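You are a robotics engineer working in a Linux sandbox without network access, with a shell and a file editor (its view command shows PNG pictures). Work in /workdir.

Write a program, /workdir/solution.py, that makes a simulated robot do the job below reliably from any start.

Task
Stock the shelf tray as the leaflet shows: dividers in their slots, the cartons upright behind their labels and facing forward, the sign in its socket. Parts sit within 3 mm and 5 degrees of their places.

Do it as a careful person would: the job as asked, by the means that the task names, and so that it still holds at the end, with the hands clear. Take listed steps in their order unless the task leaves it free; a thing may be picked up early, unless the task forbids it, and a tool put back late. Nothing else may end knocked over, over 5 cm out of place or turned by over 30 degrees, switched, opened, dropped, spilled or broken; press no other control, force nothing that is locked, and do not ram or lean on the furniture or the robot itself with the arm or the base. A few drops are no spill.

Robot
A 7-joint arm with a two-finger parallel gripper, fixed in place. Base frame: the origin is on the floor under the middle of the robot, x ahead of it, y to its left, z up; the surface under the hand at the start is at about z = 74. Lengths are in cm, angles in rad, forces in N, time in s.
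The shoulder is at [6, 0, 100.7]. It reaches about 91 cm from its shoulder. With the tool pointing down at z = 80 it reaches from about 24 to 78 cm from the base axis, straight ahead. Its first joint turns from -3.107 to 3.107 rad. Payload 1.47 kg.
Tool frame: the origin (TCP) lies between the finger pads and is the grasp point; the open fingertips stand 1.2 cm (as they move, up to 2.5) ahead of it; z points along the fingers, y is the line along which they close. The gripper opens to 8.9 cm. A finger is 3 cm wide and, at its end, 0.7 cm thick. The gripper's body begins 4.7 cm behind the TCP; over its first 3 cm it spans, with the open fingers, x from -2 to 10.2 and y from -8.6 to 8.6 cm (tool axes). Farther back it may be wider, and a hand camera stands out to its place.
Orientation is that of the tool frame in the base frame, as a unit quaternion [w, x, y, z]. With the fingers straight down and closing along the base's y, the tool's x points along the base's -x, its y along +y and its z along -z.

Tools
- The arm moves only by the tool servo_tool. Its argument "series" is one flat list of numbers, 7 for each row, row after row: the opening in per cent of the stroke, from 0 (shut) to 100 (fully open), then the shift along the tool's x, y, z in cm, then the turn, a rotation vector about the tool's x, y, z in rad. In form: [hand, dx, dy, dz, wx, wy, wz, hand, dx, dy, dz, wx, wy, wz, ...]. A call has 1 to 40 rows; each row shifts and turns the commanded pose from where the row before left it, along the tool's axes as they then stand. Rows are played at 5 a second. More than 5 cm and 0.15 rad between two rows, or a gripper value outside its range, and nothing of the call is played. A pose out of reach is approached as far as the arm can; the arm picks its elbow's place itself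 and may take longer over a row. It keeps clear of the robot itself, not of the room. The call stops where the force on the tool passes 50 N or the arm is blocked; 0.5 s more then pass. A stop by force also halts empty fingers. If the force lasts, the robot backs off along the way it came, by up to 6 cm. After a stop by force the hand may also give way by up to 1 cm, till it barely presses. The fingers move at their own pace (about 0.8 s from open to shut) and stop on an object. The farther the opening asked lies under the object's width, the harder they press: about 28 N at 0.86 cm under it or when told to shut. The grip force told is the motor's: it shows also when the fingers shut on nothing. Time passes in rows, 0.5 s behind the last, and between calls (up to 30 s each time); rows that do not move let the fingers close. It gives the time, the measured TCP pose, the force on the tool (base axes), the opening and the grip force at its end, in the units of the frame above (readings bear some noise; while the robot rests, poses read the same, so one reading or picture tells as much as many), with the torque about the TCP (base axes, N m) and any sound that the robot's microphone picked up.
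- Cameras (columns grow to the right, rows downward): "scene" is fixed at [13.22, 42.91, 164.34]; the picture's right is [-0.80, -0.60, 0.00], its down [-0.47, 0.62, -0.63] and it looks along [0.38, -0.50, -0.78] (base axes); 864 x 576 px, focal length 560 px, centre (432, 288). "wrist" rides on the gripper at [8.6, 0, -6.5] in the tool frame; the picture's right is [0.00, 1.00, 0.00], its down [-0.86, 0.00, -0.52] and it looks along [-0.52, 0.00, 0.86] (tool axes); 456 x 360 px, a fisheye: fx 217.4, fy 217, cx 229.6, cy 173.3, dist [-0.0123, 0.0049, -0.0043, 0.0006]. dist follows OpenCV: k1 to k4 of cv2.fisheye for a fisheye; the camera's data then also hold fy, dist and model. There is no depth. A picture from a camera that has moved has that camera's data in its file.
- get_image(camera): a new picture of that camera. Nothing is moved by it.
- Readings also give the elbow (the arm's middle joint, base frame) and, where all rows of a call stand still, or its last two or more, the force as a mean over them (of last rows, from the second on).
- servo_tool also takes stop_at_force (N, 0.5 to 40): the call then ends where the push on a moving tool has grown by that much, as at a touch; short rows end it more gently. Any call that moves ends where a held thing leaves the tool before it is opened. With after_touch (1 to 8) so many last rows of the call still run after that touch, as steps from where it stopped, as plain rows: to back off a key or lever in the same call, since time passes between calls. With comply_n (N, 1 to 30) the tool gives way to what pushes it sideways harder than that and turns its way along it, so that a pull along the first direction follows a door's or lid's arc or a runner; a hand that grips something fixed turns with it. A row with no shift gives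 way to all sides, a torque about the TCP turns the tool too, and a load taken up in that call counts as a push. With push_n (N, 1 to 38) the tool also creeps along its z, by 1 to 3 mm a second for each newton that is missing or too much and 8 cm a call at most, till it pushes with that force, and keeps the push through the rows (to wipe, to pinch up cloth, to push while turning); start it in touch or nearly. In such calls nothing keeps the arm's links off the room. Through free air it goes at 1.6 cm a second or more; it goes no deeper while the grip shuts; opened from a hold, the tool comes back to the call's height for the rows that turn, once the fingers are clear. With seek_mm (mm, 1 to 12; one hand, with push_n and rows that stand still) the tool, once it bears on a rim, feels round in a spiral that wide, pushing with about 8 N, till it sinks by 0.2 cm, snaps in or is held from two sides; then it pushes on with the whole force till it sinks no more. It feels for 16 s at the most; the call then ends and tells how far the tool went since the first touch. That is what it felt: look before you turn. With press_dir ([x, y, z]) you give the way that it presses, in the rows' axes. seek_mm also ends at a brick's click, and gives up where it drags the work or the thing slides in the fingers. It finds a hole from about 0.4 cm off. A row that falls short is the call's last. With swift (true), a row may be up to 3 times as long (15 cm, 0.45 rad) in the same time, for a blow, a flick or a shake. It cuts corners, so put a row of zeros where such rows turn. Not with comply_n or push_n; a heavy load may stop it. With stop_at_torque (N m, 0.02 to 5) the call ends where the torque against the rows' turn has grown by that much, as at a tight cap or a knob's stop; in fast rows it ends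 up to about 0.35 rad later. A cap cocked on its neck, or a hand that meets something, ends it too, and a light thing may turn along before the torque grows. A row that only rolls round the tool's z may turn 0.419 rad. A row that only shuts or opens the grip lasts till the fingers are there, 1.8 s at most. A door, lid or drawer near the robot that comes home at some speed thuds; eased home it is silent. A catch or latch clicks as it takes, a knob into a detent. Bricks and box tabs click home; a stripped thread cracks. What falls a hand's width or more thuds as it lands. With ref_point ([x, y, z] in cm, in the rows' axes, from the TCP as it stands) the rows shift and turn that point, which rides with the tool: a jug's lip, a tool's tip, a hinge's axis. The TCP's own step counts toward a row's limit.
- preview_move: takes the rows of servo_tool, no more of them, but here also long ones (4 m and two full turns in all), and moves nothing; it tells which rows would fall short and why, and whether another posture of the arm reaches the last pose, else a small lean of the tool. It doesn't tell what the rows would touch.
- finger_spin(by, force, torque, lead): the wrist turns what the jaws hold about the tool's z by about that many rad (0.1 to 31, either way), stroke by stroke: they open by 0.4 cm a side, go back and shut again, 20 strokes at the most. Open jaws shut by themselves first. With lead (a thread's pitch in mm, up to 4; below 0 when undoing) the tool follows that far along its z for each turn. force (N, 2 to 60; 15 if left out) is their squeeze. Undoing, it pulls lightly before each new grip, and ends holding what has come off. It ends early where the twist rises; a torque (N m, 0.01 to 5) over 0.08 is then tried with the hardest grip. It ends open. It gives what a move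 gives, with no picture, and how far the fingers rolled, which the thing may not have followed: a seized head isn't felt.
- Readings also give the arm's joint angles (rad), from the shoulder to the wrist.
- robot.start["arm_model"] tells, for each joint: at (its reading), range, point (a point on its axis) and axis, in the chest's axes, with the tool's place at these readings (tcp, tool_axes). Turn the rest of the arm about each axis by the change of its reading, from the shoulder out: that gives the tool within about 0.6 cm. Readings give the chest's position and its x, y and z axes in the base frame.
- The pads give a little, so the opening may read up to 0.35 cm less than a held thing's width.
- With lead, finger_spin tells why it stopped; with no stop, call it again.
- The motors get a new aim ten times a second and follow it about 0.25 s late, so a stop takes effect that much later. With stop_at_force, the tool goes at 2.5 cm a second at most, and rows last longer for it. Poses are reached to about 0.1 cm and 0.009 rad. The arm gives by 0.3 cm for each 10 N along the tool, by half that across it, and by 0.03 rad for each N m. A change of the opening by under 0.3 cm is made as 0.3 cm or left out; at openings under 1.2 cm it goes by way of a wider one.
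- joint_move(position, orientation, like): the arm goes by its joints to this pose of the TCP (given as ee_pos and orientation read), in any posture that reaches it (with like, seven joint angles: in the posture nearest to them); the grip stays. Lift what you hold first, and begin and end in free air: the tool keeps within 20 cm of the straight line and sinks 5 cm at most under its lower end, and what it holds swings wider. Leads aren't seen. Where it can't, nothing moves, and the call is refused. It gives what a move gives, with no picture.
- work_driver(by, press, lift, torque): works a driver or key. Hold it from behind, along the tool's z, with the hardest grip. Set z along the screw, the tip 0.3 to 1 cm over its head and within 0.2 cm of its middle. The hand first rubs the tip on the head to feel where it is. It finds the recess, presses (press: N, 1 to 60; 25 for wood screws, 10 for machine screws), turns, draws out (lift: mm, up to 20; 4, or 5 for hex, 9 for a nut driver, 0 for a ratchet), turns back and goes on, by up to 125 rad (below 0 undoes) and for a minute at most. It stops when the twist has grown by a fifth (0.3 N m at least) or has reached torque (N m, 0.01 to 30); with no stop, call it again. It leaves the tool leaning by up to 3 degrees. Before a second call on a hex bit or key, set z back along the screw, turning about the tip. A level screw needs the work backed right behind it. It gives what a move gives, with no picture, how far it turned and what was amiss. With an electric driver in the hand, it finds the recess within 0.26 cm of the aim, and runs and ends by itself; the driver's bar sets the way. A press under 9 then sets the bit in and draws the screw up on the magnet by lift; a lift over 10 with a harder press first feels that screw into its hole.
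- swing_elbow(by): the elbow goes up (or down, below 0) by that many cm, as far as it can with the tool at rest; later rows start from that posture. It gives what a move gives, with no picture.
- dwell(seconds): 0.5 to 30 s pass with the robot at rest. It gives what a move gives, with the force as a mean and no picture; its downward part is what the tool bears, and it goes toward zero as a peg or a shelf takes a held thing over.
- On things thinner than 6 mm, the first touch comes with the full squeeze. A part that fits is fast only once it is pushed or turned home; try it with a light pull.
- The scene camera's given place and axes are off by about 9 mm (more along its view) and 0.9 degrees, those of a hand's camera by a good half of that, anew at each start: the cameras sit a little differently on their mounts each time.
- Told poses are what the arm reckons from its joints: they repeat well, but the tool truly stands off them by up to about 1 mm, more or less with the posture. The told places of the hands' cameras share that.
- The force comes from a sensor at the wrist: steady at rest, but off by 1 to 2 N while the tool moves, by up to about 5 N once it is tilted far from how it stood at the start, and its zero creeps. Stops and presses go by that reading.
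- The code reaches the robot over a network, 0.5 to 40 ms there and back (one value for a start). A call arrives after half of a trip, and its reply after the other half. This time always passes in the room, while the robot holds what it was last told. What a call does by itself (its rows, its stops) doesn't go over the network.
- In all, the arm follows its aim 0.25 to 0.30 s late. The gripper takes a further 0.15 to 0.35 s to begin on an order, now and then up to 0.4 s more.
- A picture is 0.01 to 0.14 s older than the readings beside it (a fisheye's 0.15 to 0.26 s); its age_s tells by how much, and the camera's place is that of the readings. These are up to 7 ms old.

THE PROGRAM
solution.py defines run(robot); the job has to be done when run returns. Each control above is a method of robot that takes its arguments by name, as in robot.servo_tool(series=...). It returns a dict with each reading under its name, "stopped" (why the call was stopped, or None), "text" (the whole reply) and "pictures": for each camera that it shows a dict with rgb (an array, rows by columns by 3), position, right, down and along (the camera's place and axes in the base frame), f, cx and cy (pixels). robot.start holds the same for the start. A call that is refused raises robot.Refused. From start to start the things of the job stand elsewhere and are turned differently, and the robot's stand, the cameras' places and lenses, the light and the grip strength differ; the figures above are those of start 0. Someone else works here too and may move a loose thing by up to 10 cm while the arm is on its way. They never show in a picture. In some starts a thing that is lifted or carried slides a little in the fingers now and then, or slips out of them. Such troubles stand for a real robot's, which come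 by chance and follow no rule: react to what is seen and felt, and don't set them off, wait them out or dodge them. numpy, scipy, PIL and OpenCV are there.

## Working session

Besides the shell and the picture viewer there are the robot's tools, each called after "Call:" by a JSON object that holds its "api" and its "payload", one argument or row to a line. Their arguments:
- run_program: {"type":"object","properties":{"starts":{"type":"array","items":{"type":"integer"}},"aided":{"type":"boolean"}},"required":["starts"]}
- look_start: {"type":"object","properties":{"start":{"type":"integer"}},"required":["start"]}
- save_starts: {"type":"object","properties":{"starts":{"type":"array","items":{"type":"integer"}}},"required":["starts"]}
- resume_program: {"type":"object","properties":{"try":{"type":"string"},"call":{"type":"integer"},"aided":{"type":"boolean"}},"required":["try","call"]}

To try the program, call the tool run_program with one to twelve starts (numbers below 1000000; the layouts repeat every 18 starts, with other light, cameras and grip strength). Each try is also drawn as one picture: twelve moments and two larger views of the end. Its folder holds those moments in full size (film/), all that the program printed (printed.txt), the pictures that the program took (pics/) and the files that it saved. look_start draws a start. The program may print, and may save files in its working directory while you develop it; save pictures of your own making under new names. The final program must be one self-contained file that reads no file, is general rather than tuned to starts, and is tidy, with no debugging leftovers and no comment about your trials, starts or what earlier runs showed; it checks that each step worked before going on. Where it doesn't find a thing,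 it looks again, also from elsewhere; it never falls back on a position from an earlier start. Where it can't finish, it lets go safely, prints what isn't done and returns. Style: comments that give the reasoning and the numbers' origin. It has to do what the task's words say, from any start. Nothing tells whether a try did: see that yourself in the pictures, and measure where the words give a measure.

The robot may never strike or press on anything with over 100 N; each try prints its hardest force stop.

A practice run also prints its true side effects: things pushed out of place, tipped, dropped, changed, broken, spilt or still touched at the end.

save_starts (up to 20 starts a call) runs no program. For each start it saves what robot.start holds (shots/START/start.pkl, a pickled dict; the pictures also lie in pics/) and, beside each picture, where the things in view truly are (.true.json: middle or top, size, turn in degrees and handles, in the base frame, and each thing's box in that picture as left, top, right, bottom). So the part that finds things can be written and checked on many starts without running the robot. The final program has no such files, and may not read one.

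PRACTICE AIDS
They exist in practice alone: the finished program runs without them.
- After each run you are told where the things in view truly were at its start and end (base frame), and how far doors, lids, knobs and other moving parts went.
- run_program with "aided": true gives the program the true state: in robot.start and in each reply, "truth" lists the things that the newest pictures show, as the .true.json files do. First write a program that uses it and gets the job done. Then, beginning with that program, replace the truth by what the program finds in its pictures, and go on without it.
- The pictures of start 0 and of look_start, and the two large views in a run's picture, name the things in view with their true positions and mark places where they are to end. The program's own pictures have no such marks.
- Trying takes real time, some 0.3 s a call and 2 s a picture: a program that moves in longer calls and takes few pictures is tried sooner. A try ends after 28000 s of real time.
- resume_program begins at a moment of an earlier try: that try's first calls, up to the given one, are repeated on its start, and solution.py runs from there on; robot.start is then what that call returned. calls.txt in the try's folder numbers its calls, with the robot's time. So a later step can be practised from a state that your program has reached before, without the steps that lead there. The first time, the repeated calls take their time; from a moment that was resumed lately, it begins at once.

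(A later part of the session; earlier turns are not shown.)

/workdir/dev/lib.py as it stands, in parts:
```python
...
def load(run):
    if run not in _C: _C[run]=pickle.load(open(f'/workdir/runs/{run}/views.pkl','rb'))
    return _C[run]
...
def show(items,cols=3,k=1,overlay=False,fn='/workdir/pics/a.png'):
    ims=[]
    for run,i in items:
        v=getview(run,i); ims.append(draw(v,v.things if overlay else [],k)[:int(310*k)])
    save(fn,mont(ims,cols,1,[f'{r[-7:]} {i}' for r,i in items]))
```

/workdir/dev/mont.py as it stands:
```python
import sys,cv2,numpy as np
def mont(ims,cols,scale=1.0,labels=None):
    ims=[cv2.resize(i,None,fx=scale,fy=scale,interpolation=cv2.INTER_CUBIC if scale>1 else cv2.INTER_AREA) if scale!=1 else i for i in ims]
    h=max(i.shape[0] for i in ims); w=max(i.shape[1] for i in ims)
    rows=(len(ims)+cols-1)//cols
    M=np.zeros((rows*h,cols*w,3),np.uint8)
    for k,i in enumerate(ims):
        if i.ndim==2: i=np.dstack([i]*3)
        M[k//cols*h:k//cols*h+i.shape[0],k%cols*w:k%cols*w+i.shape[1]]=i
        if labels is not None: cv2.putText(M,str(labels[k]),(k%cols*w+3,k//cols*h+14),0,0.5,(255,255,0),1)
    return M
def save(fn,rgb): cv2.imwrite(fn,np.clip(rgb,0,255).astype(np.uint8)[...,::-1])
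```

```bash
cd /workdir; grep -E 'lowered|MOVE' runs/017_start114/log.txt | sed 's/ t=[0-9]* cpu=[0-9]*//' | awk -F'[][]' '$2>750' | cut -c1-120 | sed -n '1,9p;$p'; cat dev/t36.py | head -30; cd dev; python - <<'E'
from lib import *
a=[i for i,v in enumerate(load('017_start110')['views']) if v['n']>684][0]; b=[i for i,v in enumerate(load('017_start112')['views']) if v['n']>405][0]
print(a,b)
show([('017_start110',a+2),('017_start110',a+12),('017_start112',b+2),('017_start112',b+12)],2,1.5,True)
E
```

```text
[759] MOVE ascorbic acid carton (48.93,-28.10,76.24 y85.8 l89.9) -> PARK(44.94,-24.65,76.20 y1.1 l90.0) cost 2.07 open 6
[779]   lowered [ 0.08 -0.01 -0.06]
[797] MOVE ascorbic acid carton (45.01,-24.59,76.20 y1.4 l90.0) -> PARK(40.00,-27.50,74.00 y30.0 l0.0) cost 4.13 open 6.
[811]   lowered [ 0.11 -0.01  0.08]
[829] MOVE ascorbic acid carton (40.12,-27.40,74.00 y30.0 l0.0) -> (-5.00,3.20,0.60 y0.0 l0.0) cost 0.20 open 6.6 grasp 
[845]   lowered [ 0.09 -0.01 -0.01]
[849] MOVE ascorbic acid carton (48.65,43.66,74.00 y32.4 l0.0) -> (0.00,3.20,0.60 y0.0 l0.0) cost 0.27 open 6.6 grasp (0
[866]   lowered [-0.04 -0.04 -0.02]
[870] MOVE cough syrup carton (51.73,30.60,74.00 y159.0 l0.0) -> (4.93,-3.20,0.60 y0.0 l0.0) cost 1.10 open 6.2 grasp (-
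[1067]   lowered [-0.06  0.01  0.01]
from lib import *
class A(Arm):
    def __init__(s,start): s.joints=Joints(start)
def scene_at(run,n):
    d=load(run); i=max(i for i,v in enumerate(d['views']) if v['n']<=n); v=getview(run,i)
    sc=Scene(A(d['start'])); sc.tray,sc.leaflet,*sc.parts=v.things; sc.mount=v.d['mount']; th=getview(run,18).things; P=corners(boxes_of(th,th[1])).reshape(-1,3); sc.feet=list(P[P[:,2]<74.1,:2]); return sc,i
if __name__=='__main__':
  import re
  for run in ('011_start13','011_start14'):
    n=[int(l[1:].split()[0]) for l in open(f'runs/{run}/log.txt') if 'no way' in l][0]
    sc,i=scene_at(run,n); pl=Planner(sc); print(run,n)
    for t in sc.parts:
        if 'aller' in t.kind.name or 'cough' in t.kind.name: print(t.kind.name,(inv(sc.tray.T)@t.T)[:3,3],round(heading(t.T)/DEG,1))
    t=[t for t in sc.parts if 'aller' in t.kind.name and t.T[2,3]<74.3][0]; G=sc.tray.T@places(t.kind)[2]
    obs=join(sc.boxes(t),GROUND)
    for g in grasps(t.kind):
        if lean(g.T)<.1 and abs(np.sin(hand_yaw(g.T)))<.1: print(g.T[:3,3],round(hand_yaw(g.T)/DEG),round(pl.room(t.T@g.T,g.width+1,obs),2),round(pl.room(G@g.T,g.width+.5,obs),2),pl.reaches(t.T@g.T,obs),pl.reaches(G@g.T,obs))
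152 99
```

View /workdir/pics/a.png

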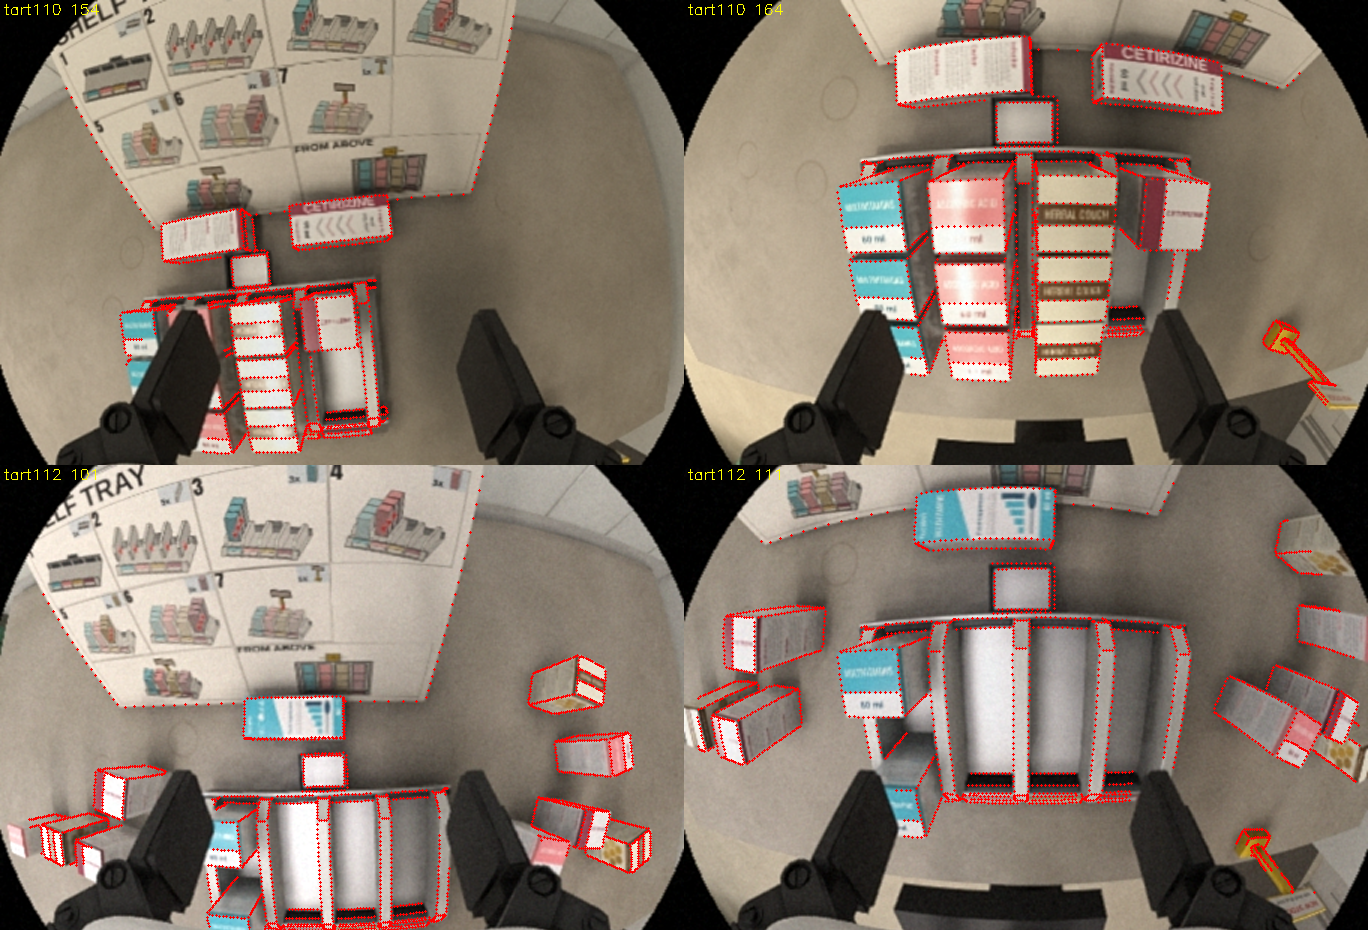

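```bash
cd /workdir; ls; wc -l src/*
```

```text
__pycache__
build.sh
dev
lg.sh
pics
runs
shots
solution.py
src
src_v011
start0
sum.sh
truth_all.txt
  185 src/a_geometry.py
  269 src/b_models.py
  357 src/c_vision.py
  211 src/d_arm.py
  219 src/e_scene.py
  170 src/f_plan.py
  220 src/g_job.py
 1631 total
```

```bash
cd /workdir; cat src/a_geometry.py src/b_models.py
```

```text
"""Stock the shelf tray: dividers, then the four rows of cartons, then the sign.

All seeing is done with the hand camera. Every thing is modelled as a few boxes
with known edges and paint. Paint templates find the things, edge fits give
their poses, and the same boxes are used to keep the hand clear of them.
Lengths are in cm, angles in rad, forces in N; poses are 4x4 matrices.
"""
import contextlib
import functools
import itertools
from collections import namedtuple

import cv2
import numpy as np
from scipy.ndimage import gaussian_filter1d, maximum_filter
from scipy.optimize import least_squares
from scipy.spatial import ConvexHull
from scipy.spatial.transform import Rotation

TABLE = 74.0  # height of the work surface, from the robot's description
HIGH = TABLE + 29  # clears the tallest thing, the leaflet at 26.5
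DEG = np.pi / 180
inv = np.linalg.inv


# ---------------------------------------------------------------- geometry

def pose(x=0.0, y=0.0, z=0.0, yaw=0.0, pitch=0.0, roll=0.0):
    T = np.eye(4)
    T[:3, :3] = Rotation.from_euler("ZYX", [yaw, pitch, roll]).as_matrix()
    T[:3, 3] = x, y, z
    return T


def screw(step):
    """The pose for a shift (first three numbers) and a rotation vector."""
    T = np.eye(4)
    T[:3, :3] = cv2.Rodrigues(np.array(step[3:], float))[0]
    T[:3, 3] = step[:3]
    return T


def unscrew(T):
    return np.r_[T[:3, 3], Rotation.from_matrix(T[:3, :3]).as_rotvec()]


def apply(T, points):
    return np.asarray(points, float) @ T[:3, :3].T + T[:3, 3]


def raised(T, height):
    return pose(z=height) @ T


def backed(tool, distance):
    return tool @ pose(z=-distance)


def heading(T):
    return np.arctan2(T[1, 0], T[0, 0])


def wrap(angle):
    return (angle + np.pi) % (2 * np.pi) - np.pi


def apart(A, B):
    """Distance and angle between two poses."""
    step = unscrew(inv(A) @ B)
    return np.linalg.norm(step[:3]), np.linalg.norm(step[3:])


def hand_pose(x, y, z, yaw, tilt=0.0):
    """Fingers down, camera toward `yaw`; a tilt swings the fingers to the camera's side."""
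    return pose(x, y, z, yaw, roll=np.pi) @ pose(pitch=tilt)


def hand_yaw(tool):
    return np.arctan2(tool[0, 1], -tool[1, 1])


def lean(tool):
    """The fingers' angle from straight down."""
    return np.arccos(np.clip(-tool[2, 2], -1, 1))


def glide(A, B, step, sweep=0.0, ease=True):
    """Poses from A to B, `step` cm and 0.13 rad apart at most.

    `sweep` is the part of the turn that is made about the vertical, so that the
    wrist can be sent the long way round. Easing keeps corners from being cut.
    """
    rest = unscrew(inv(A) @ pose(yaw=-sweep) @ B)[3:]
    way = B[:3, 3] - A[:3, 3]
    rows = max(np.linalg.norm(way) / step, (abs(sweep) + np.linalg.norm(rest)) / 0.13)
    shares = np.linspace(0, 1, int(rows * (np.pi / 2 if ease else 1)) + 2)[1:]
    poses = []
    for s in (1 - np.cos(np.pi * shares)) / 2 if ease else shares:
        T = pose(yaw=s * sweep) @ A @ screw([0, 0, 0, *(s * rest)])
        T[:3, 3] = A[:3, 3] + s * way
        poses.append(T)
    return poses


def box(x0, x1, y0, y1, z0, z1):
    """A set of one box. Its five rows: middle, three axes, half sizes."""
    lo, hi = np.array([x0, y0, z0], float), np.array([x1, y1, z1], float)
    return np.vstack([(lo + hi) / 2, np.eye(3), abs(hi - lo) / 2])[None]


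def join(*box_sets):
    return np.concatenate([np.zeros((0, 5, 3)), *box_sets])


def carry_boxes(T, boxes):
    out = boxes.copy()
    out[:, :4] = boxes[:, :4] @ T[:3, :3].T
    out[:, 0] += T[:3, 3]
    return out


def line_frame(a, b):
    """The frame midway between two points whose x runs from the one to the other."""
    way = b - a
    return pose(*(a + b) / 2, np.arctan2(way[1], way[0]), -np.arctan2(way[2], np.hypot(*way[:2])))


def rod(a, b, radius):
    """A box round the line from a to b."""
    half = np.linalg.norm(b - a) / 2 + radius
    return carry_boxes(line_frame(a, b), box(-half, half, -radius, radius, -radius, radius))


def swept(boxes, poses):
    return join(*(carry_boxes(T, boxes) for T in poses))


def corners(boxes):
    signs = np.array(list(itertools.product((-1, 1), repeat=3)))
    return boxes[:, None, 0] + (signs * boxes[:, None, 4]) @ boxes[:, 1:4]


def lowest(boxes):
    return corners(boxes)[..., 2].min()


def gap(A, B, enough=3.0):
    """Least gap between two sets of boxes (below 0: overlap), up to `enough`.

    By separating axes, which never overrates a gap.
    """
    reach_a, reach_b = (np.einsum("nij,ni->nj", abs(S[:, 1:4]), S[:, 4]) for S in (A, B))
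    loose = abs(A[:, None, 0] - B[None, :, 0]) - reach_a[:, None] - reach_b[None]
    i, j = np.nonzero(loose.max(2) < enough)
    if len(i) == 0:
        return enough
    a, b = A[i], B[j]
    cross = np.cross(a[:, 1:4, None], b[:, None, 1:4]).reshape(-1, 9, 3)
    cross /= np.maximum(np.linalg.norm(cross, axis=2, keepdims=True), 1e-6)
    axes = np.concatenate([a[:, 1:4], b[:, 1:4], cross], 1)
    gaps = abs(axes @ (a[:, 0] - b[:, 0])[..., None])
    for s in (a, b):
        gaps -= abs(axes @ s[:, 1:4].transpose(0, 2, 1)) @ s[:, 4, :, None]
    gaps[np.linalg.norm(axes, axis=2) < 0.5] = -np.inf
    return min(enough, gaps.max(1).min())


def inside(points, boxes, grow):
    """Which points lie in one of the boxes, grown by so much?"""
    local = (points[None] - boxes[:, None, 0]) @ boxes[:, 1:4].transpose(0, 2, 1)
    return (abs(local) < boxes[:, None, 4] + grow).all(2).any(0)


def screened(points, eye, boxes, grow):
    """Which points do the boxes, grown by so much, hide from the eye?"""
    if len(boxes) == 0 or len(points) == 0:
        return np.zeros(len(points), bool)
    axes, half = boxes[:, 1:4].transpose(0, 2, 1), boxes[:, None, 4] + grow
    start = (points[None] - boxes[:, None, 0]) @ axes
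    way = (eye - points)[None] @ axes + 1e-9
    t0, t1 = (-half - start) / way, (half - start) / way
    enter, leave = np.minimum(t0, t1).max(2), np.maximum(t0, t1).min(2)
    return (np.maximum(enter, 0) < np.minimum(leave, 1)).any(0)


# ------------------------------------------------------------------ models
# Sizes were measured by fitting edges in close pictures. In a thing's own frame
# z is up from its underside, x points to its back and y to the customer's left.

# Paints as RGB ratios to the table's colour, which takes out light and colour cast.
WHITE, CREAM, HONEY = (1.55, 1.62, 1.78), (1.6, 1.66, 1.68), (1.5, 1.35, 0.8)
TEAL, PINK, MAROON = (0.65, 1.35, 1.62), (1.6, 1.1, 1.25), (1.0, 0.5, 0.68)
BROWN, YELLOW, DARK = (0.9, 0.78, 0.68), (1.4, 1.25, 0.45), (0.4, 0.45, 0.52)


def outline(*points):
    return [(points[i - 1], points[i]) for i in range(len(points))]


def box_edges(boxes):
    return [(c[i], c[j]) for c in corners(boxes)
            for i in range(8) for j in range(i) if i ^ j in (1, 2, 4)]


def shades(ratio):
    """Brightness, red-green and yellow-blue; hue counts double, as glare spares it."""
    mix = np.array([[1 / 3, 2, 0], [1 / 3, -2, 1.5], [1 / 3, 0, -1.5]], np.float32)
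    return ratio @ mix


def tints(ratio):
    """Hue against that of white card; it is the same in light and in shade."""
    tones, white = shades(ratio), shades(np.array(WHITE))
    return tones[..., 1:] / np.maximum(tones[..., :1], 0.1) - white[1:] / white[0]


class Paint:
    """What an upright thing shows from above; it looks the same again after `turn`.

    `patches` lists rectangles (x0, x1, y0, y1, colour) in the level plane at `height`.
    """

    def __init__(self, height, patches, turn=2 * np.pi):
        self.height, self.patches, self.turn = height, patches, turn
        spans = np.array([p[:4] for p in patches])
        self.radius = np.hypot(abs(spans[:, :2]).max(), abs(spans[:, 2:]).max()) + 1

    def template(self, x, y):
        """Colour and weight at these points. A rim of table counts half."""
        colour = np.ones(x.shape + (3,), np.float32)
        weight = np.zeros(x.shape, np.float32)
        for grow, share in ((0.8, 0.5), (0.0, 1.0)):
            for x0, x1, y0, y1, paint in self.patches:
                within = (x > x0 - grow) & (x < x1 + grow) & (y > y0 - grow) & (y < y1 + grow)
                weight[within] = share
                if not grow:
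                    colour[within] = paint
        return colour, weight


class Kind:
    """The model of one kind of thing.

    pinches: where to take it, as (frame between the pads, closing along its y;
        the thing's width there; a cost for how much worse than the best place it is).
    spines: its long edges, by which it is found when it has fallen over.
    tumbles: the turns that give its other ways to stand or lie. They make up `stands`,
        its poses over a spot of the table, with the upright one first.
    """

    def __init__(self, name, count, boxes, edges, paint=None, pinches=(), spines=(), tumbles=()):
        self.name, self.count, self.boxes, self.paint = name, count, boxes, paint
        self.pinches, self.spines = pinches, np.array(spines, float)
        self.size = np.ptp(corners(boxes).reshape(-1, 3), axis=0)
        self.middle = pose(z=self.size[2] / 2)
        turned = [T @ inv(self.middle) for T in (pose(), *tumbles)]
        self.stands = [raised(T, -lowest(carry_boxes(T, boxes))) for T in turned]
        points, ways = [], []
        for a, b in np.array(edges, float):
            length = np.linalg.norm(b - a)
            n = int(np.clip(length / 0.4, 4, 24))
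            margin = min(0.15, length / 4)  # corners are rounded off by blur
            along = margin + (np.arange(n) + 0.5) / n * (length - 2 * margin)
            points += [a + (b - a) * s / length for s in along]
            ways += [(b - a) / length] * n
        self.points, self.ways = np.array(points), np.array(ways)


class Carton(Kind):
    """A square box with print on its faces.

    `lid` is the coloured part of the lid (x0, x1, y0, y1) in half widths. `front` lists
    the patches on the front: y0, y1 in half widths, z0, z1 in heights, and the colour.
    """

    def __init__(self, name, width, height, card, colour, lid, front):
        w = width / 2
        boxes = box(-w, w, -w, w, 0, height)
        x0, x1, y0, y1 = w * np.array(lid)
        field = outline((x0, y0, height), (x0, y1, height), (x1, y1, height), (x1, y0, height))
        borders = [(a, b) for a, b in field if abs(np.add(a, b)[:2]).max() < 1.9 * w]
        # Shallower pinches fit between full rows; those off the middle are for when it lies.
        pinches = [(pose(z=height - depth, yaw=yaw) @ pose(x), width, cost) for yaw in (0, np.pi / 2)
                   for x, depth, cost in ((0, 1.7, 0), (0, 1, 1), (0, 0.1, 2.5), (0.8, 4, 1), (-0.8, 4, 1))]
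        r = w - 0.04  # the edges are bevelled and show that much inside the faces
        super().__init__(name, 3, boxes, box_edges(box(-r, r, -r, r, 0, height)) + borders,
                         Paint(height, [(-w, w, -w, w, card), (x0, x1, y0, y1, colour)]), pinches,
                         [((w, w, 0), (w, w, height)), ((w, -w, 0), (w, w, 0))],
                         [pose(pitch=np.pi / 2) @ pose(yaw=k * np.pi / 2) for k in range(4)])
        across, up = np.linspace(-0.8, 0.8, 8) * w, np.linspace(0.33, height - 0.33, 20)
        faces = [(pose(yaw=k * np.pi / 2), [(-w, y, z) for y in across for z in up], (-1, 0, 0)) for k in range(4)]
        faces += [(pose(z=z), [(x, y, 0) for x in across for y in across], (0, 0, s)) for z, s in ((0, -1), (height, 1))]
        self.skin = np.concatenate([apply(T, points) for T, points, _ in faces])
        self.outward = np.concatenate([np.tile(T[:3, :3] @ way, (len(points), 1)) for T, points, way in faces])
        patches = [(box(-w, w, -w, w, height - 0.65, height - 0.1), colour),  # a band runs round the top
                   (box(x0, x1, y0, y1, height, height), colour)]
        patches += [(box(-w, -w, a * w, b * w, c * height, d * height), ink) for a, b, c, d, ink in front]
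        inks = np.tile(card, (len(self.skin), 1))
        for patch, ink in patches:
            inks[inside(self.skin, patch, 0.01)] = ink
        self.tints = tints(inks)


def divider_kind():
    """A plate of 16.4 x 1.2 x 6 with 2 cm cut off both upper corners."""
    cut = box(-1.414, 1.414, -0.6, 0.6, -1.414, 1.414)
    boxes = join(box(-8.2, 8.2, -0.6, 0.6, 0, 4), box(-6.2, 6.2, -0.6, 0.6, 0, 6),
                 *(carry_boxes(pose(x, 0, 4, pitch=np.pi / 4), cut) for x in (-6.2, 6.2)))
    shape = [(-8.2, 0), (8.2, 0), (8.2, 4), (6.2, 6), (-6.2, 6), (-8.2, 4)]
    edges = [((x, -0.6, z), (x, 0.6, z)) for x, z in shape]
    for y in (-0.6, 0.6):
        edges += outline(*((x, y, z) for x, z in shape))
    pinches = [(pose(x, 0, 6 - depth), 1.2, cost)
               for depth, cost in ((1.7, 0), (1.0, 0.6), (0.4, 2.0)) for x in (0, -2, 2, -4, 4)]
    # Lying flat it can only be taken edge to edge, with the fingertips just off the table,
    # and from there it can only be stood on one end.
    pinches += [(pose(0, y, 3, roll=np.pi / 2), 6.0, 0) for y in (-1.7, 1.7)]
    spines = [((-s * x, 0.6, z), (s * x, 0.6, z)) for x, z in ((8.2, 0), (6.2, 6)) for s in (-1, 1)]
    tumbles = [pose(pitch=s * np.pi / 2) for s in (-1, 1)] + [pose(roll=s * np.pi / 2) for s in (-1, 1)]
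    return Kind("divider", 5, boxes, edges, Paint(6, [(-7.2, 7.2, -0.6, 0.6, WHITE)], np.pi),
                pinches, spines, tumbles)


def sign_kind():
    """Foot, post and plate; it is printed alike on both sides."""
    boxes = join(box(-1.8, 1.8, -2.4, 2.4, 0, 2), box(-0.4, 0.4, -0.8, 0.8, 2, 12.1),
                 box(-0.2, 0.2, -5, 5, 12.1, 16.5))
    pinches = [(pose(z=14.6, yaw=np.pi / 2), 0.4, 0), (pose(z=6.5, yaw=np.pi / 2), 0.8, 1.5)]
    pinches += [(pose(x, 0, 6.5), 1.6, 1.5 + abs(x)) for x in (-1.2, -0.6, 0, 0.6, 1.2)]  # for when it lies
    spines = [((0, -5, z), (0, 5, z)) for z in (12.1, 16.5)] + outline((0, 0, 2), (0, 0, 12.1))
    tumbles = [pose(pitch=s * 96.3 * DEG) for s in (-1, 1)] + [pose(roll=s * 77.9 * DEG) for s in (-1, 1)]
    return Kind("sign", 1, boxes, box_edges(boxes), Paint(16.5, [(-0.25, 0.25, -5, 5, YELLOW)], np.pi),
                pinches, spines, tumbles)


FLOOR = 0.6                            # top of the tray's floor
SLOTS = (12.8, 6.4, 0.0, -6.4, -12.8)  # y of the five slots, each 1.28 wide
ROWS = (9.6, 3.2, -3.2, -9.6)          # y of the rows between them
SOCKET = 10.85                         # x of the socket's middle; it is 3.68 x 4.86


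def tray_kind():
    boxes, edges, paint = [box(-8.3, 8.3, -14.6, 14.6, 0, FLOOR)], [], []
    cuts = [14.6, *(y + side for y in SLOTS for side in (0.64, -0.64)), -14.6]
    for s in (-1, 1):  # front and back wall, with the dark blocks that form the slots
        boxes.append(box(s * 8.32, s * 8.67, -14.6, 14.6, 0, 3.16))
        for y1, y0 in zip(cuts[::2], cuts[1::2]):
            boxes.append(box(s * 7.5, s * 8.32, y0, y1, FLOOR, 3.0))
            paint.append((s * 7.9 - 0.5, s * 7.9 + 0.5, y0, y1, DARK))
            edges += outline((s * 7.5, y0, FLOOR), (s * 7.5, y1, FLOOR),
                             (s * 7.5, y1, 3.0), (s * 7.5, y0, 3.0))
            edges += [((s * 8.32, y, FLOOR), (s * 8.32, y, 3.0)) for y in (y0, y1)]
            edges.append(((s * 8.32, y0 + 0.2, 3.16), (s * 8.32, y1 - 0.2, 3.16)))
    ramp = pose(-10.95, 0, 1.09, pitch=-42 * DEG)  # carries the labels, 3.09 high
    boxes.append(carry_boxes(ramp, box(-0.3, 3.09, -14.6, 14.6, -0.7, 0)))
    for y, colour in zip(ROWS, (TEAL, PINK, YELLOW, MAROON)):
        label = [(0, y - 2.91, 0), (0, y + 2.91, 0), (3.09, y + 2.91, 0), (3.09, y - 2.91, 0)]
        edges += outline(*apply(ramp, label))
        edges.append(apply(ramp, [(1.45, y - 2.6, 0), (1.45, y + 2.6, 0)]))
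        paint += [(-9.9, -8.7, y - 2.9, y + 2.9, colour), (-10.8, -9.9, y - 2.7, y + 2.7, WHITE)]
    x0, x1, y = SOCKET - 1.84, SOCKET + 1.84, 2.43
    boxes += [box(x0 - 0.3, x0, -y, y, 0, 2.2), box(x1, x1 + 0.3, -y, y, 0, 2.2),
              box(x0 - 0.3, x1 + 0.3, y, y + 0.3, 0, 2.2), box(x0 - 0.3, x1 + 0.3, -y, -y - 0.3, 0, 2.2)]
    for rim, z in ((0, FLOOR), (0.3, 2.38)):
        edges += outline((x0 - rim, -y - rim, z), (x1 + rim, -y - rim, z),
                         (x1 + rim, y + rim, z), (x0 - rim, y + rim, z))[:3 if rim else 4]
    return Kind("tray", 1, join(*boxes), edges, Paint(2.8, paint))


BOARD = pose(z=0.5, pitch=30 * DEG)  # the leaflet's face, 42 x 30, leans back from its foot


def leaflet_kind():
    """Only an obstacle: the board and the sheet that it stands on."""
    boxes = join(carry_boxes(BOARD, box(0, 0.5, -21, 21, 0, 30)), box(0.5, 19.5, -21, 21, 0, 0.5))
    edges = outline(*apply(BOARD, [(0, -21, 0), (0, 21, 0), (0, 21, 30), (0, -21, 30)]))
    return Kind("leaflet", 1, boxes, edges)


TRAY, LEAFLET, DIVIDER, SIGN = tray_kind(), leaflet_kind(), divider_kind(), sign_kind()
CARTONS = (  # in the order of the labels and of the leaflet's steps
    Carton("multivitamin carton", 4.5, 11.0, WHITE, TEAL, (-0.23, 1, -1, 1),
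           [(-1, 1, 0.64, 1, TEAL), (-1, 1, 0, 0.1, TEAL)]),
    Carton("ascorbic acid carton", 4.4, 11.4, WHITE, PINK, (-0.23, 1, -1, 1),
           [(-1, 1, 0.64, 1, PINK), (-1, 1, 0, 0.1, PINK)]),
    Carton("cough syrup carton", 4.7, 10.7, CREAM, BROWN, (-0.28, 0.28, -1, 1),
           [(-1, 1, 0.89, 1, BROWN), (-1, 1, 0.41, 0.82, HONEY)]),
    Carton("allergy syrup carton", 4.6, 10.7, WHITE, MAROON, (-1, 1, 0.39, 1),
           [(0.39, 1, 0, 1, MAROON)]))
PARTS = (DIVIDER, *CARTONS, SIGN)


def places(kind):
    """Where the leaflet wants the parts of a kind, in the tray's frame."""
    if kind is DIVIDER:
        return [pose(0, y, FLOOR) for y in SLOTS]
    if kind is SIGN:
        return [pose(SOCKET, 0, FLOOR)]
    # A row is 15 long and holds three; the widest cartons keep 0.22 off its ends. The ends
    # come first: they can be taken by any faces, the middle one only by its sides.
    end = min(5.0, 7.5 - kind.size[0] / 2 - 0.22)
    return [pose(x, ROWS[CARTONS.index(kind)], FLOOR) for x in (end, -end, 0)]


def alike(kind, T):
    """The poses that look the same as T."""
    return [T] if kind in CARTONS else [T, T @ pose(yaw=np.pi)]


CAMERA, SIGHT = (8.6, 0, -6.5), (-0.52, 0, 0.86)  # the hand camera's place and view in the tool frame


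def fingertip(opening):
    """How far the tips stand ahead of the TCP: they swing on 5.5 cm links."""
    return np.sqrt(5.5 ** 2 - (opening / 2 - 0.9) ** 2) - 3.0


def hand_boxes(opening, camera=True):
    """Fingers, linkage, body, wrist and camera in the tool frame."""
    tip, half = fingertip(opening), opening / 2
    steps = ((0, 1.8, 0.7), (1.8, 3.9, 1.2), (3.9, 5.0, 1.8), (5.0, 5.8, 2.5),
             (5.8, 6.8, 3.3), (6.8, 12, 4.3))  # (from, to) behind the tip, thickness
    boxes = [box(-1.5, 1.5, s * half, s * (half + thick), tip - far, tip - near)
             for near, far, thick in steps for s in (-1, 1)]
    boxes += [box(-2, 2, -5, 5, -7.7, -4.7), box(-3.5, 3.5, -5, 5, -11, -7.7),
              box(-5, 5, -5, 5, -25, -11)]
    if camera:
        boxes += [box(6.3, 10.2, -2, 2, -9.5, -4.7), box(2, 9, -1, 1, -14, -8)]
    return join(*boxes)


class Thing:
    def __init__(self, kind, T):
        self.kind, self.T = kind, T
        self.faced = kind not in CARTONS  # whether its front has been told from its other sides
        self.home = None                  # its place in the tray, once it has been put there

    @property
    def boxes(self):
        return carry_boxes(self.T, self.kind.boxes)

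    @property
    def xy(self):
        return (self.T @ self.kind.middle)[:2, 3]

    @property
    def upright(self):
        return self.T[2, 2] > np.cos(1 * DEG)


def boxes_of(things, *but):
    return join(*(t.boxes for t in things if t and t not in but))
```

```bash
cd /workdir; cat src/f_plan.py
```

```text
# ---------------------------------------------------------------- planning

# In the thing's frame, T is the tool and `lever` leads from the pinch to the thing's middle.
# Backed off by `standoff`, the hand is well clear of the thing.
Grasp = namedtuple("Grasp", "T width lever standoff cost")
Move = namedtuple("Move", "cost thing grasp opening goal")
SLACKS = (1.1, 0.75, 0.5, 0.35, 0.22)  # room to leave beside each pad; two rows of cartons are only 1.75 apart
STEEPEST = 62 * DEG                    # lets a lying thing be turned upright in one grip


@functools.lru_cache(None)
def grasps(kind):
    """All ways to take a thing, with the pads 1.4 cm past the point of the pinch."""
    found = []
    for (frame, width, cost), yaw, tilt in itertools.product(kind.pinches, (0, np.pi), range(-180, 180, 12)):
        T = frame @ hand_pose(0, 0, 0, yaw, tilt * DEG) @ pose(z=1.4 - fingertip(width))
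        hand = hand_boxes(width + 2 * SLACKS[-1])
        gaps = np.array([gap(carry_boxes(backed(T, d), hand), kind.boxes) for d in range(11)])
        if gaps.min() > 0.2 and gaps[-1] > 2.4:
            found.append(Grasp(T, width, (kind.middle - frame)[:3, 3], max(6, (gaps > 2.4).argmax()), cost))
    return found


def room(T, opening, obstacles):
    """The hand's least clearance round T: empty, it comes and goes along its fingers; loaded, plumb."""
    poses = [raised(backed(T, d), h) for d in (0, 4, 8) for h in (0, 3, 6, 10)]
    return gap(swept(hand_boxes(opening), poses), obstacles, 1.0)


def widest(T, width, obstacles):
    """The opening that leaves the fingers as much room outside as inside, and that room."""
    slack, outside = max(((s, room(T, width + 2 * s, obstacles)) for s in SLACKS), key=min)
    return width + 2 * slack, min(slack, outside)


class Planner:
    """Chooses how to take a thing and where to put it, so that the hand touches nothing else."""

    def __init__(self, scene):
        self.scene, self.arm = scene, scene.arm

    def strain(self, T, grasp, obstacles):
        """A cost for the arm's postures at T, backed off from it and over it; endless if out of reach."""
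        cost = 0.0
        for P in (T, backed(T, grasp.standoff + 1), raised(T, 14)):
            angles = self.arm.posture(P, obstacles)
            if angles is None:
                return np.inf
            cost += 2 * max(0, 0.4 - angles[5])  # a straight wrist has to whirl round to lean sideways
        return cost

    def best_move(self, thing, goals, without=()):
        """The best way to bring a thing to one of the goals, or None."""
        obstacles = join(self.scene.boxes(thing, *without), GROUND)
        loose = boxes_of(self.scene.parts, thing, *without)
        goals = [G for G in goals if gap(carry_boxes(G, thing.kind.boxes), loose) > -0.05]
        ways = grasps(thing.kind)

        def awkward(T, grasp):
            """Leaning costs, and so does a weight that hangs to the side of the pinch."""
            leaning = lean(T @ grasp.T)
            return 2 * leaning ** 2 + 0.25 * np.linalg.norm(T[:2, :3] @ grasp.lever) if leaning < STEEPEST else np.inf

        @functools.lru_cache(None)
        def picking(number):
            grasp = ways[number]
            pick, tight = thing.T @ grasp.T, grasp.width + 2 * SLACKS[-1]
            if room(pick, tight, obstacles) < 0.17:
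                return np.inf, None
            opening, spare = widest(pick, grasp.width, obstacles)
            return 3 * (1 - spare) + self.strain(pick, grasp, obstacles), opening

        best = Move(np.inf, thing, None, None, None)
        options = [(grasp.cost + awkward(thing.T, grasp) + awkward(goal, grasp), number, goal)
                   for number, grasp in enumerate(ways) if lean(thing.T @ grasp.T) < STEEPEST for goal in goals]
        for cost, number, goal in sorted(options, key=lambda option: option[0]):
            if cost >= best.cost:
                break
            grasp, (pick_cost, opening) = ways[number], picking(number)
            put = goal @ grasp.T
            spare = room(put, grasp.width + 2 * SLACKS[-1], obstacles) if cost + pick_cost < best.cost else -1
            if spare > 0.05:
                # The camera sees best from the far side, and the wrist is then far from its limit.
                cost += pick_cost + 2 * max(0, 0.6 - spare) + 6 * max(0, 0.3 - spare) + 0.2 * (1 - np.cos(hand_yaw(put)))
                cost += self.strain(put, grasp, obstacles) if cost < best.cost else 0
                if cost < best.cost:
                    best = Move(cost, thing, grasp, opening, goal)
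        return best if best.grasp else None

    def free_spots(self, near, obstacles):
        """Roomy spots within easy reach. The table is known to lie between where things have stood."""
        sides = ConvexHull(self.scene.feet).equations
        spots = level_grid(25, 75, -60, 60, TABLE, 2.5).reshape(-1, 3)
        spots = spots[(spots[:, :2] @ sides[:, :2].T + sides[:, 2]).max(1) < -2.5]
        post, ranked = box(0, 0.1, 0, 0.1, 0, 15), []
        for spot in (pose(*s) for s in spots):
            clear = gap(carry_boxes(spot, post), obstacles, 9)
            if clear > 4.5 and 32 < self.arm.joints.bearing(spot)[1] < 62:
                ranked.append((0.04 * np.linalg.norm(spot[:2, 3] - near) - clear, spot))
        chosen = []
        for _, spot in sorted(ranked, key=lambda r: r[0]):
            if all(apart(spot, other)[0] > 6 for other in chosen):
                chosen.append(spot)
        return chosen[:6]

    def parkings(self, thing, stands, without=()):
        """Spot by spot, the poses in which a thing may be left."""
        obstacles = self.scene.boxes(thing, *without)
        for stand, spot in itertools.product(stands, self.free_spots(thing.xy, obstacles)):
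            goals = [spot @ pose(yaw=turn * DEG) @ stand for turn in sorted(range(-180, 180, 30), key=abs)]
            yield [G for G in goals if gap(carry_boxes(G, thing.kind.boxes), obstacles) > 1.5]

    def park(self, thing, wanted, without=(), stand=0):
        """A move to a free spot, such that `wanted` holds of the thing standing there."""
        for goals in self.parkings(thing, [thing.kind.stands[stand]], without):
            while move := self.best_move(thing, goals, without):
                if wanted(Thing(thing.kind, move.goal)):
                    return move
                goals = [G for G in goals if G is not move.goal]
        return None

    def set_up(self, thing, without=(), stands=None):
        """A move toward having a fallen thing upright: at once, or by way of its other stands."""
        for stand in range(stands or len(thing.kind.stands)):
            def wanted(parked, stand=stand):
                return stand == 0 or self.set_up(parked, [thing, *without], stand)

            if move := self.park(thing, wanted, without, stand):
                return move
        return None

    def fits(self, hold, goal):
        """Can the held thing be set down at the goal as it sits in the fingers?"""
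        T, obstacles = goal @ inv(hold.T), join(self.scene.boxes(hold.thing), GROUND)
        return (lean(T) < STEEPEST and room(T, hold.grasp.width + 2 * SLACKS[-1], obstacles) > 0
                and self.strain(T, hold.grasp, obstacles) < np.inf)

    def refuge(self, hold, first):
        """Where to set down a held thing that can't be brought to its goal, or None."""
        goals = itertools.chain(first, *self.parkings(hold.thing, hold.thing.kind.stands))
        return next((G for G in goals if self.fits(hold, G)), None)

    def toward(self, things, goals, without=()):
        """Bring one of the things to a goal, or else to a free spot where it can be taken anew."""
        moves = [m for m in (self.best_move(t, goals, without) for t in things if t.upright) if m]
        if moves:
            return min(moves, key=lambda m: m.cost)
        for thing in things:
            def wanted(parked, thing=thing):
                return self.best_move(parked, goals, [thing, *without])

            if move := self.park(thing, wanted, without) if thing.upright else self.set_up(thing, without):
                return move
        return None

    def next_move(self, things, goals, movable):
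        """A move toward having one of the things at a goal; if need be, of what is in the way."""
        if move := self.toward(things, goals):
            return move
        spots = [t.xy for t in things] + [G[:2, 3] for G in goals]
        blockers = sorted((t for t in movable if t not in things),
                          key=lambda t: np.linalg.norm(spots - t.xy, axis=1).min())[:5]
        for cleared in [[t] for t in blockers] + [blockers]:
            if self.toward(things, goals, cleared):
                for blocker in cleared:
                    if move := self.park(blocker, lambda parked: np.linalg.norm(spots - parked.xy, axis=1).min() > 12):
                        return move
        return None
```

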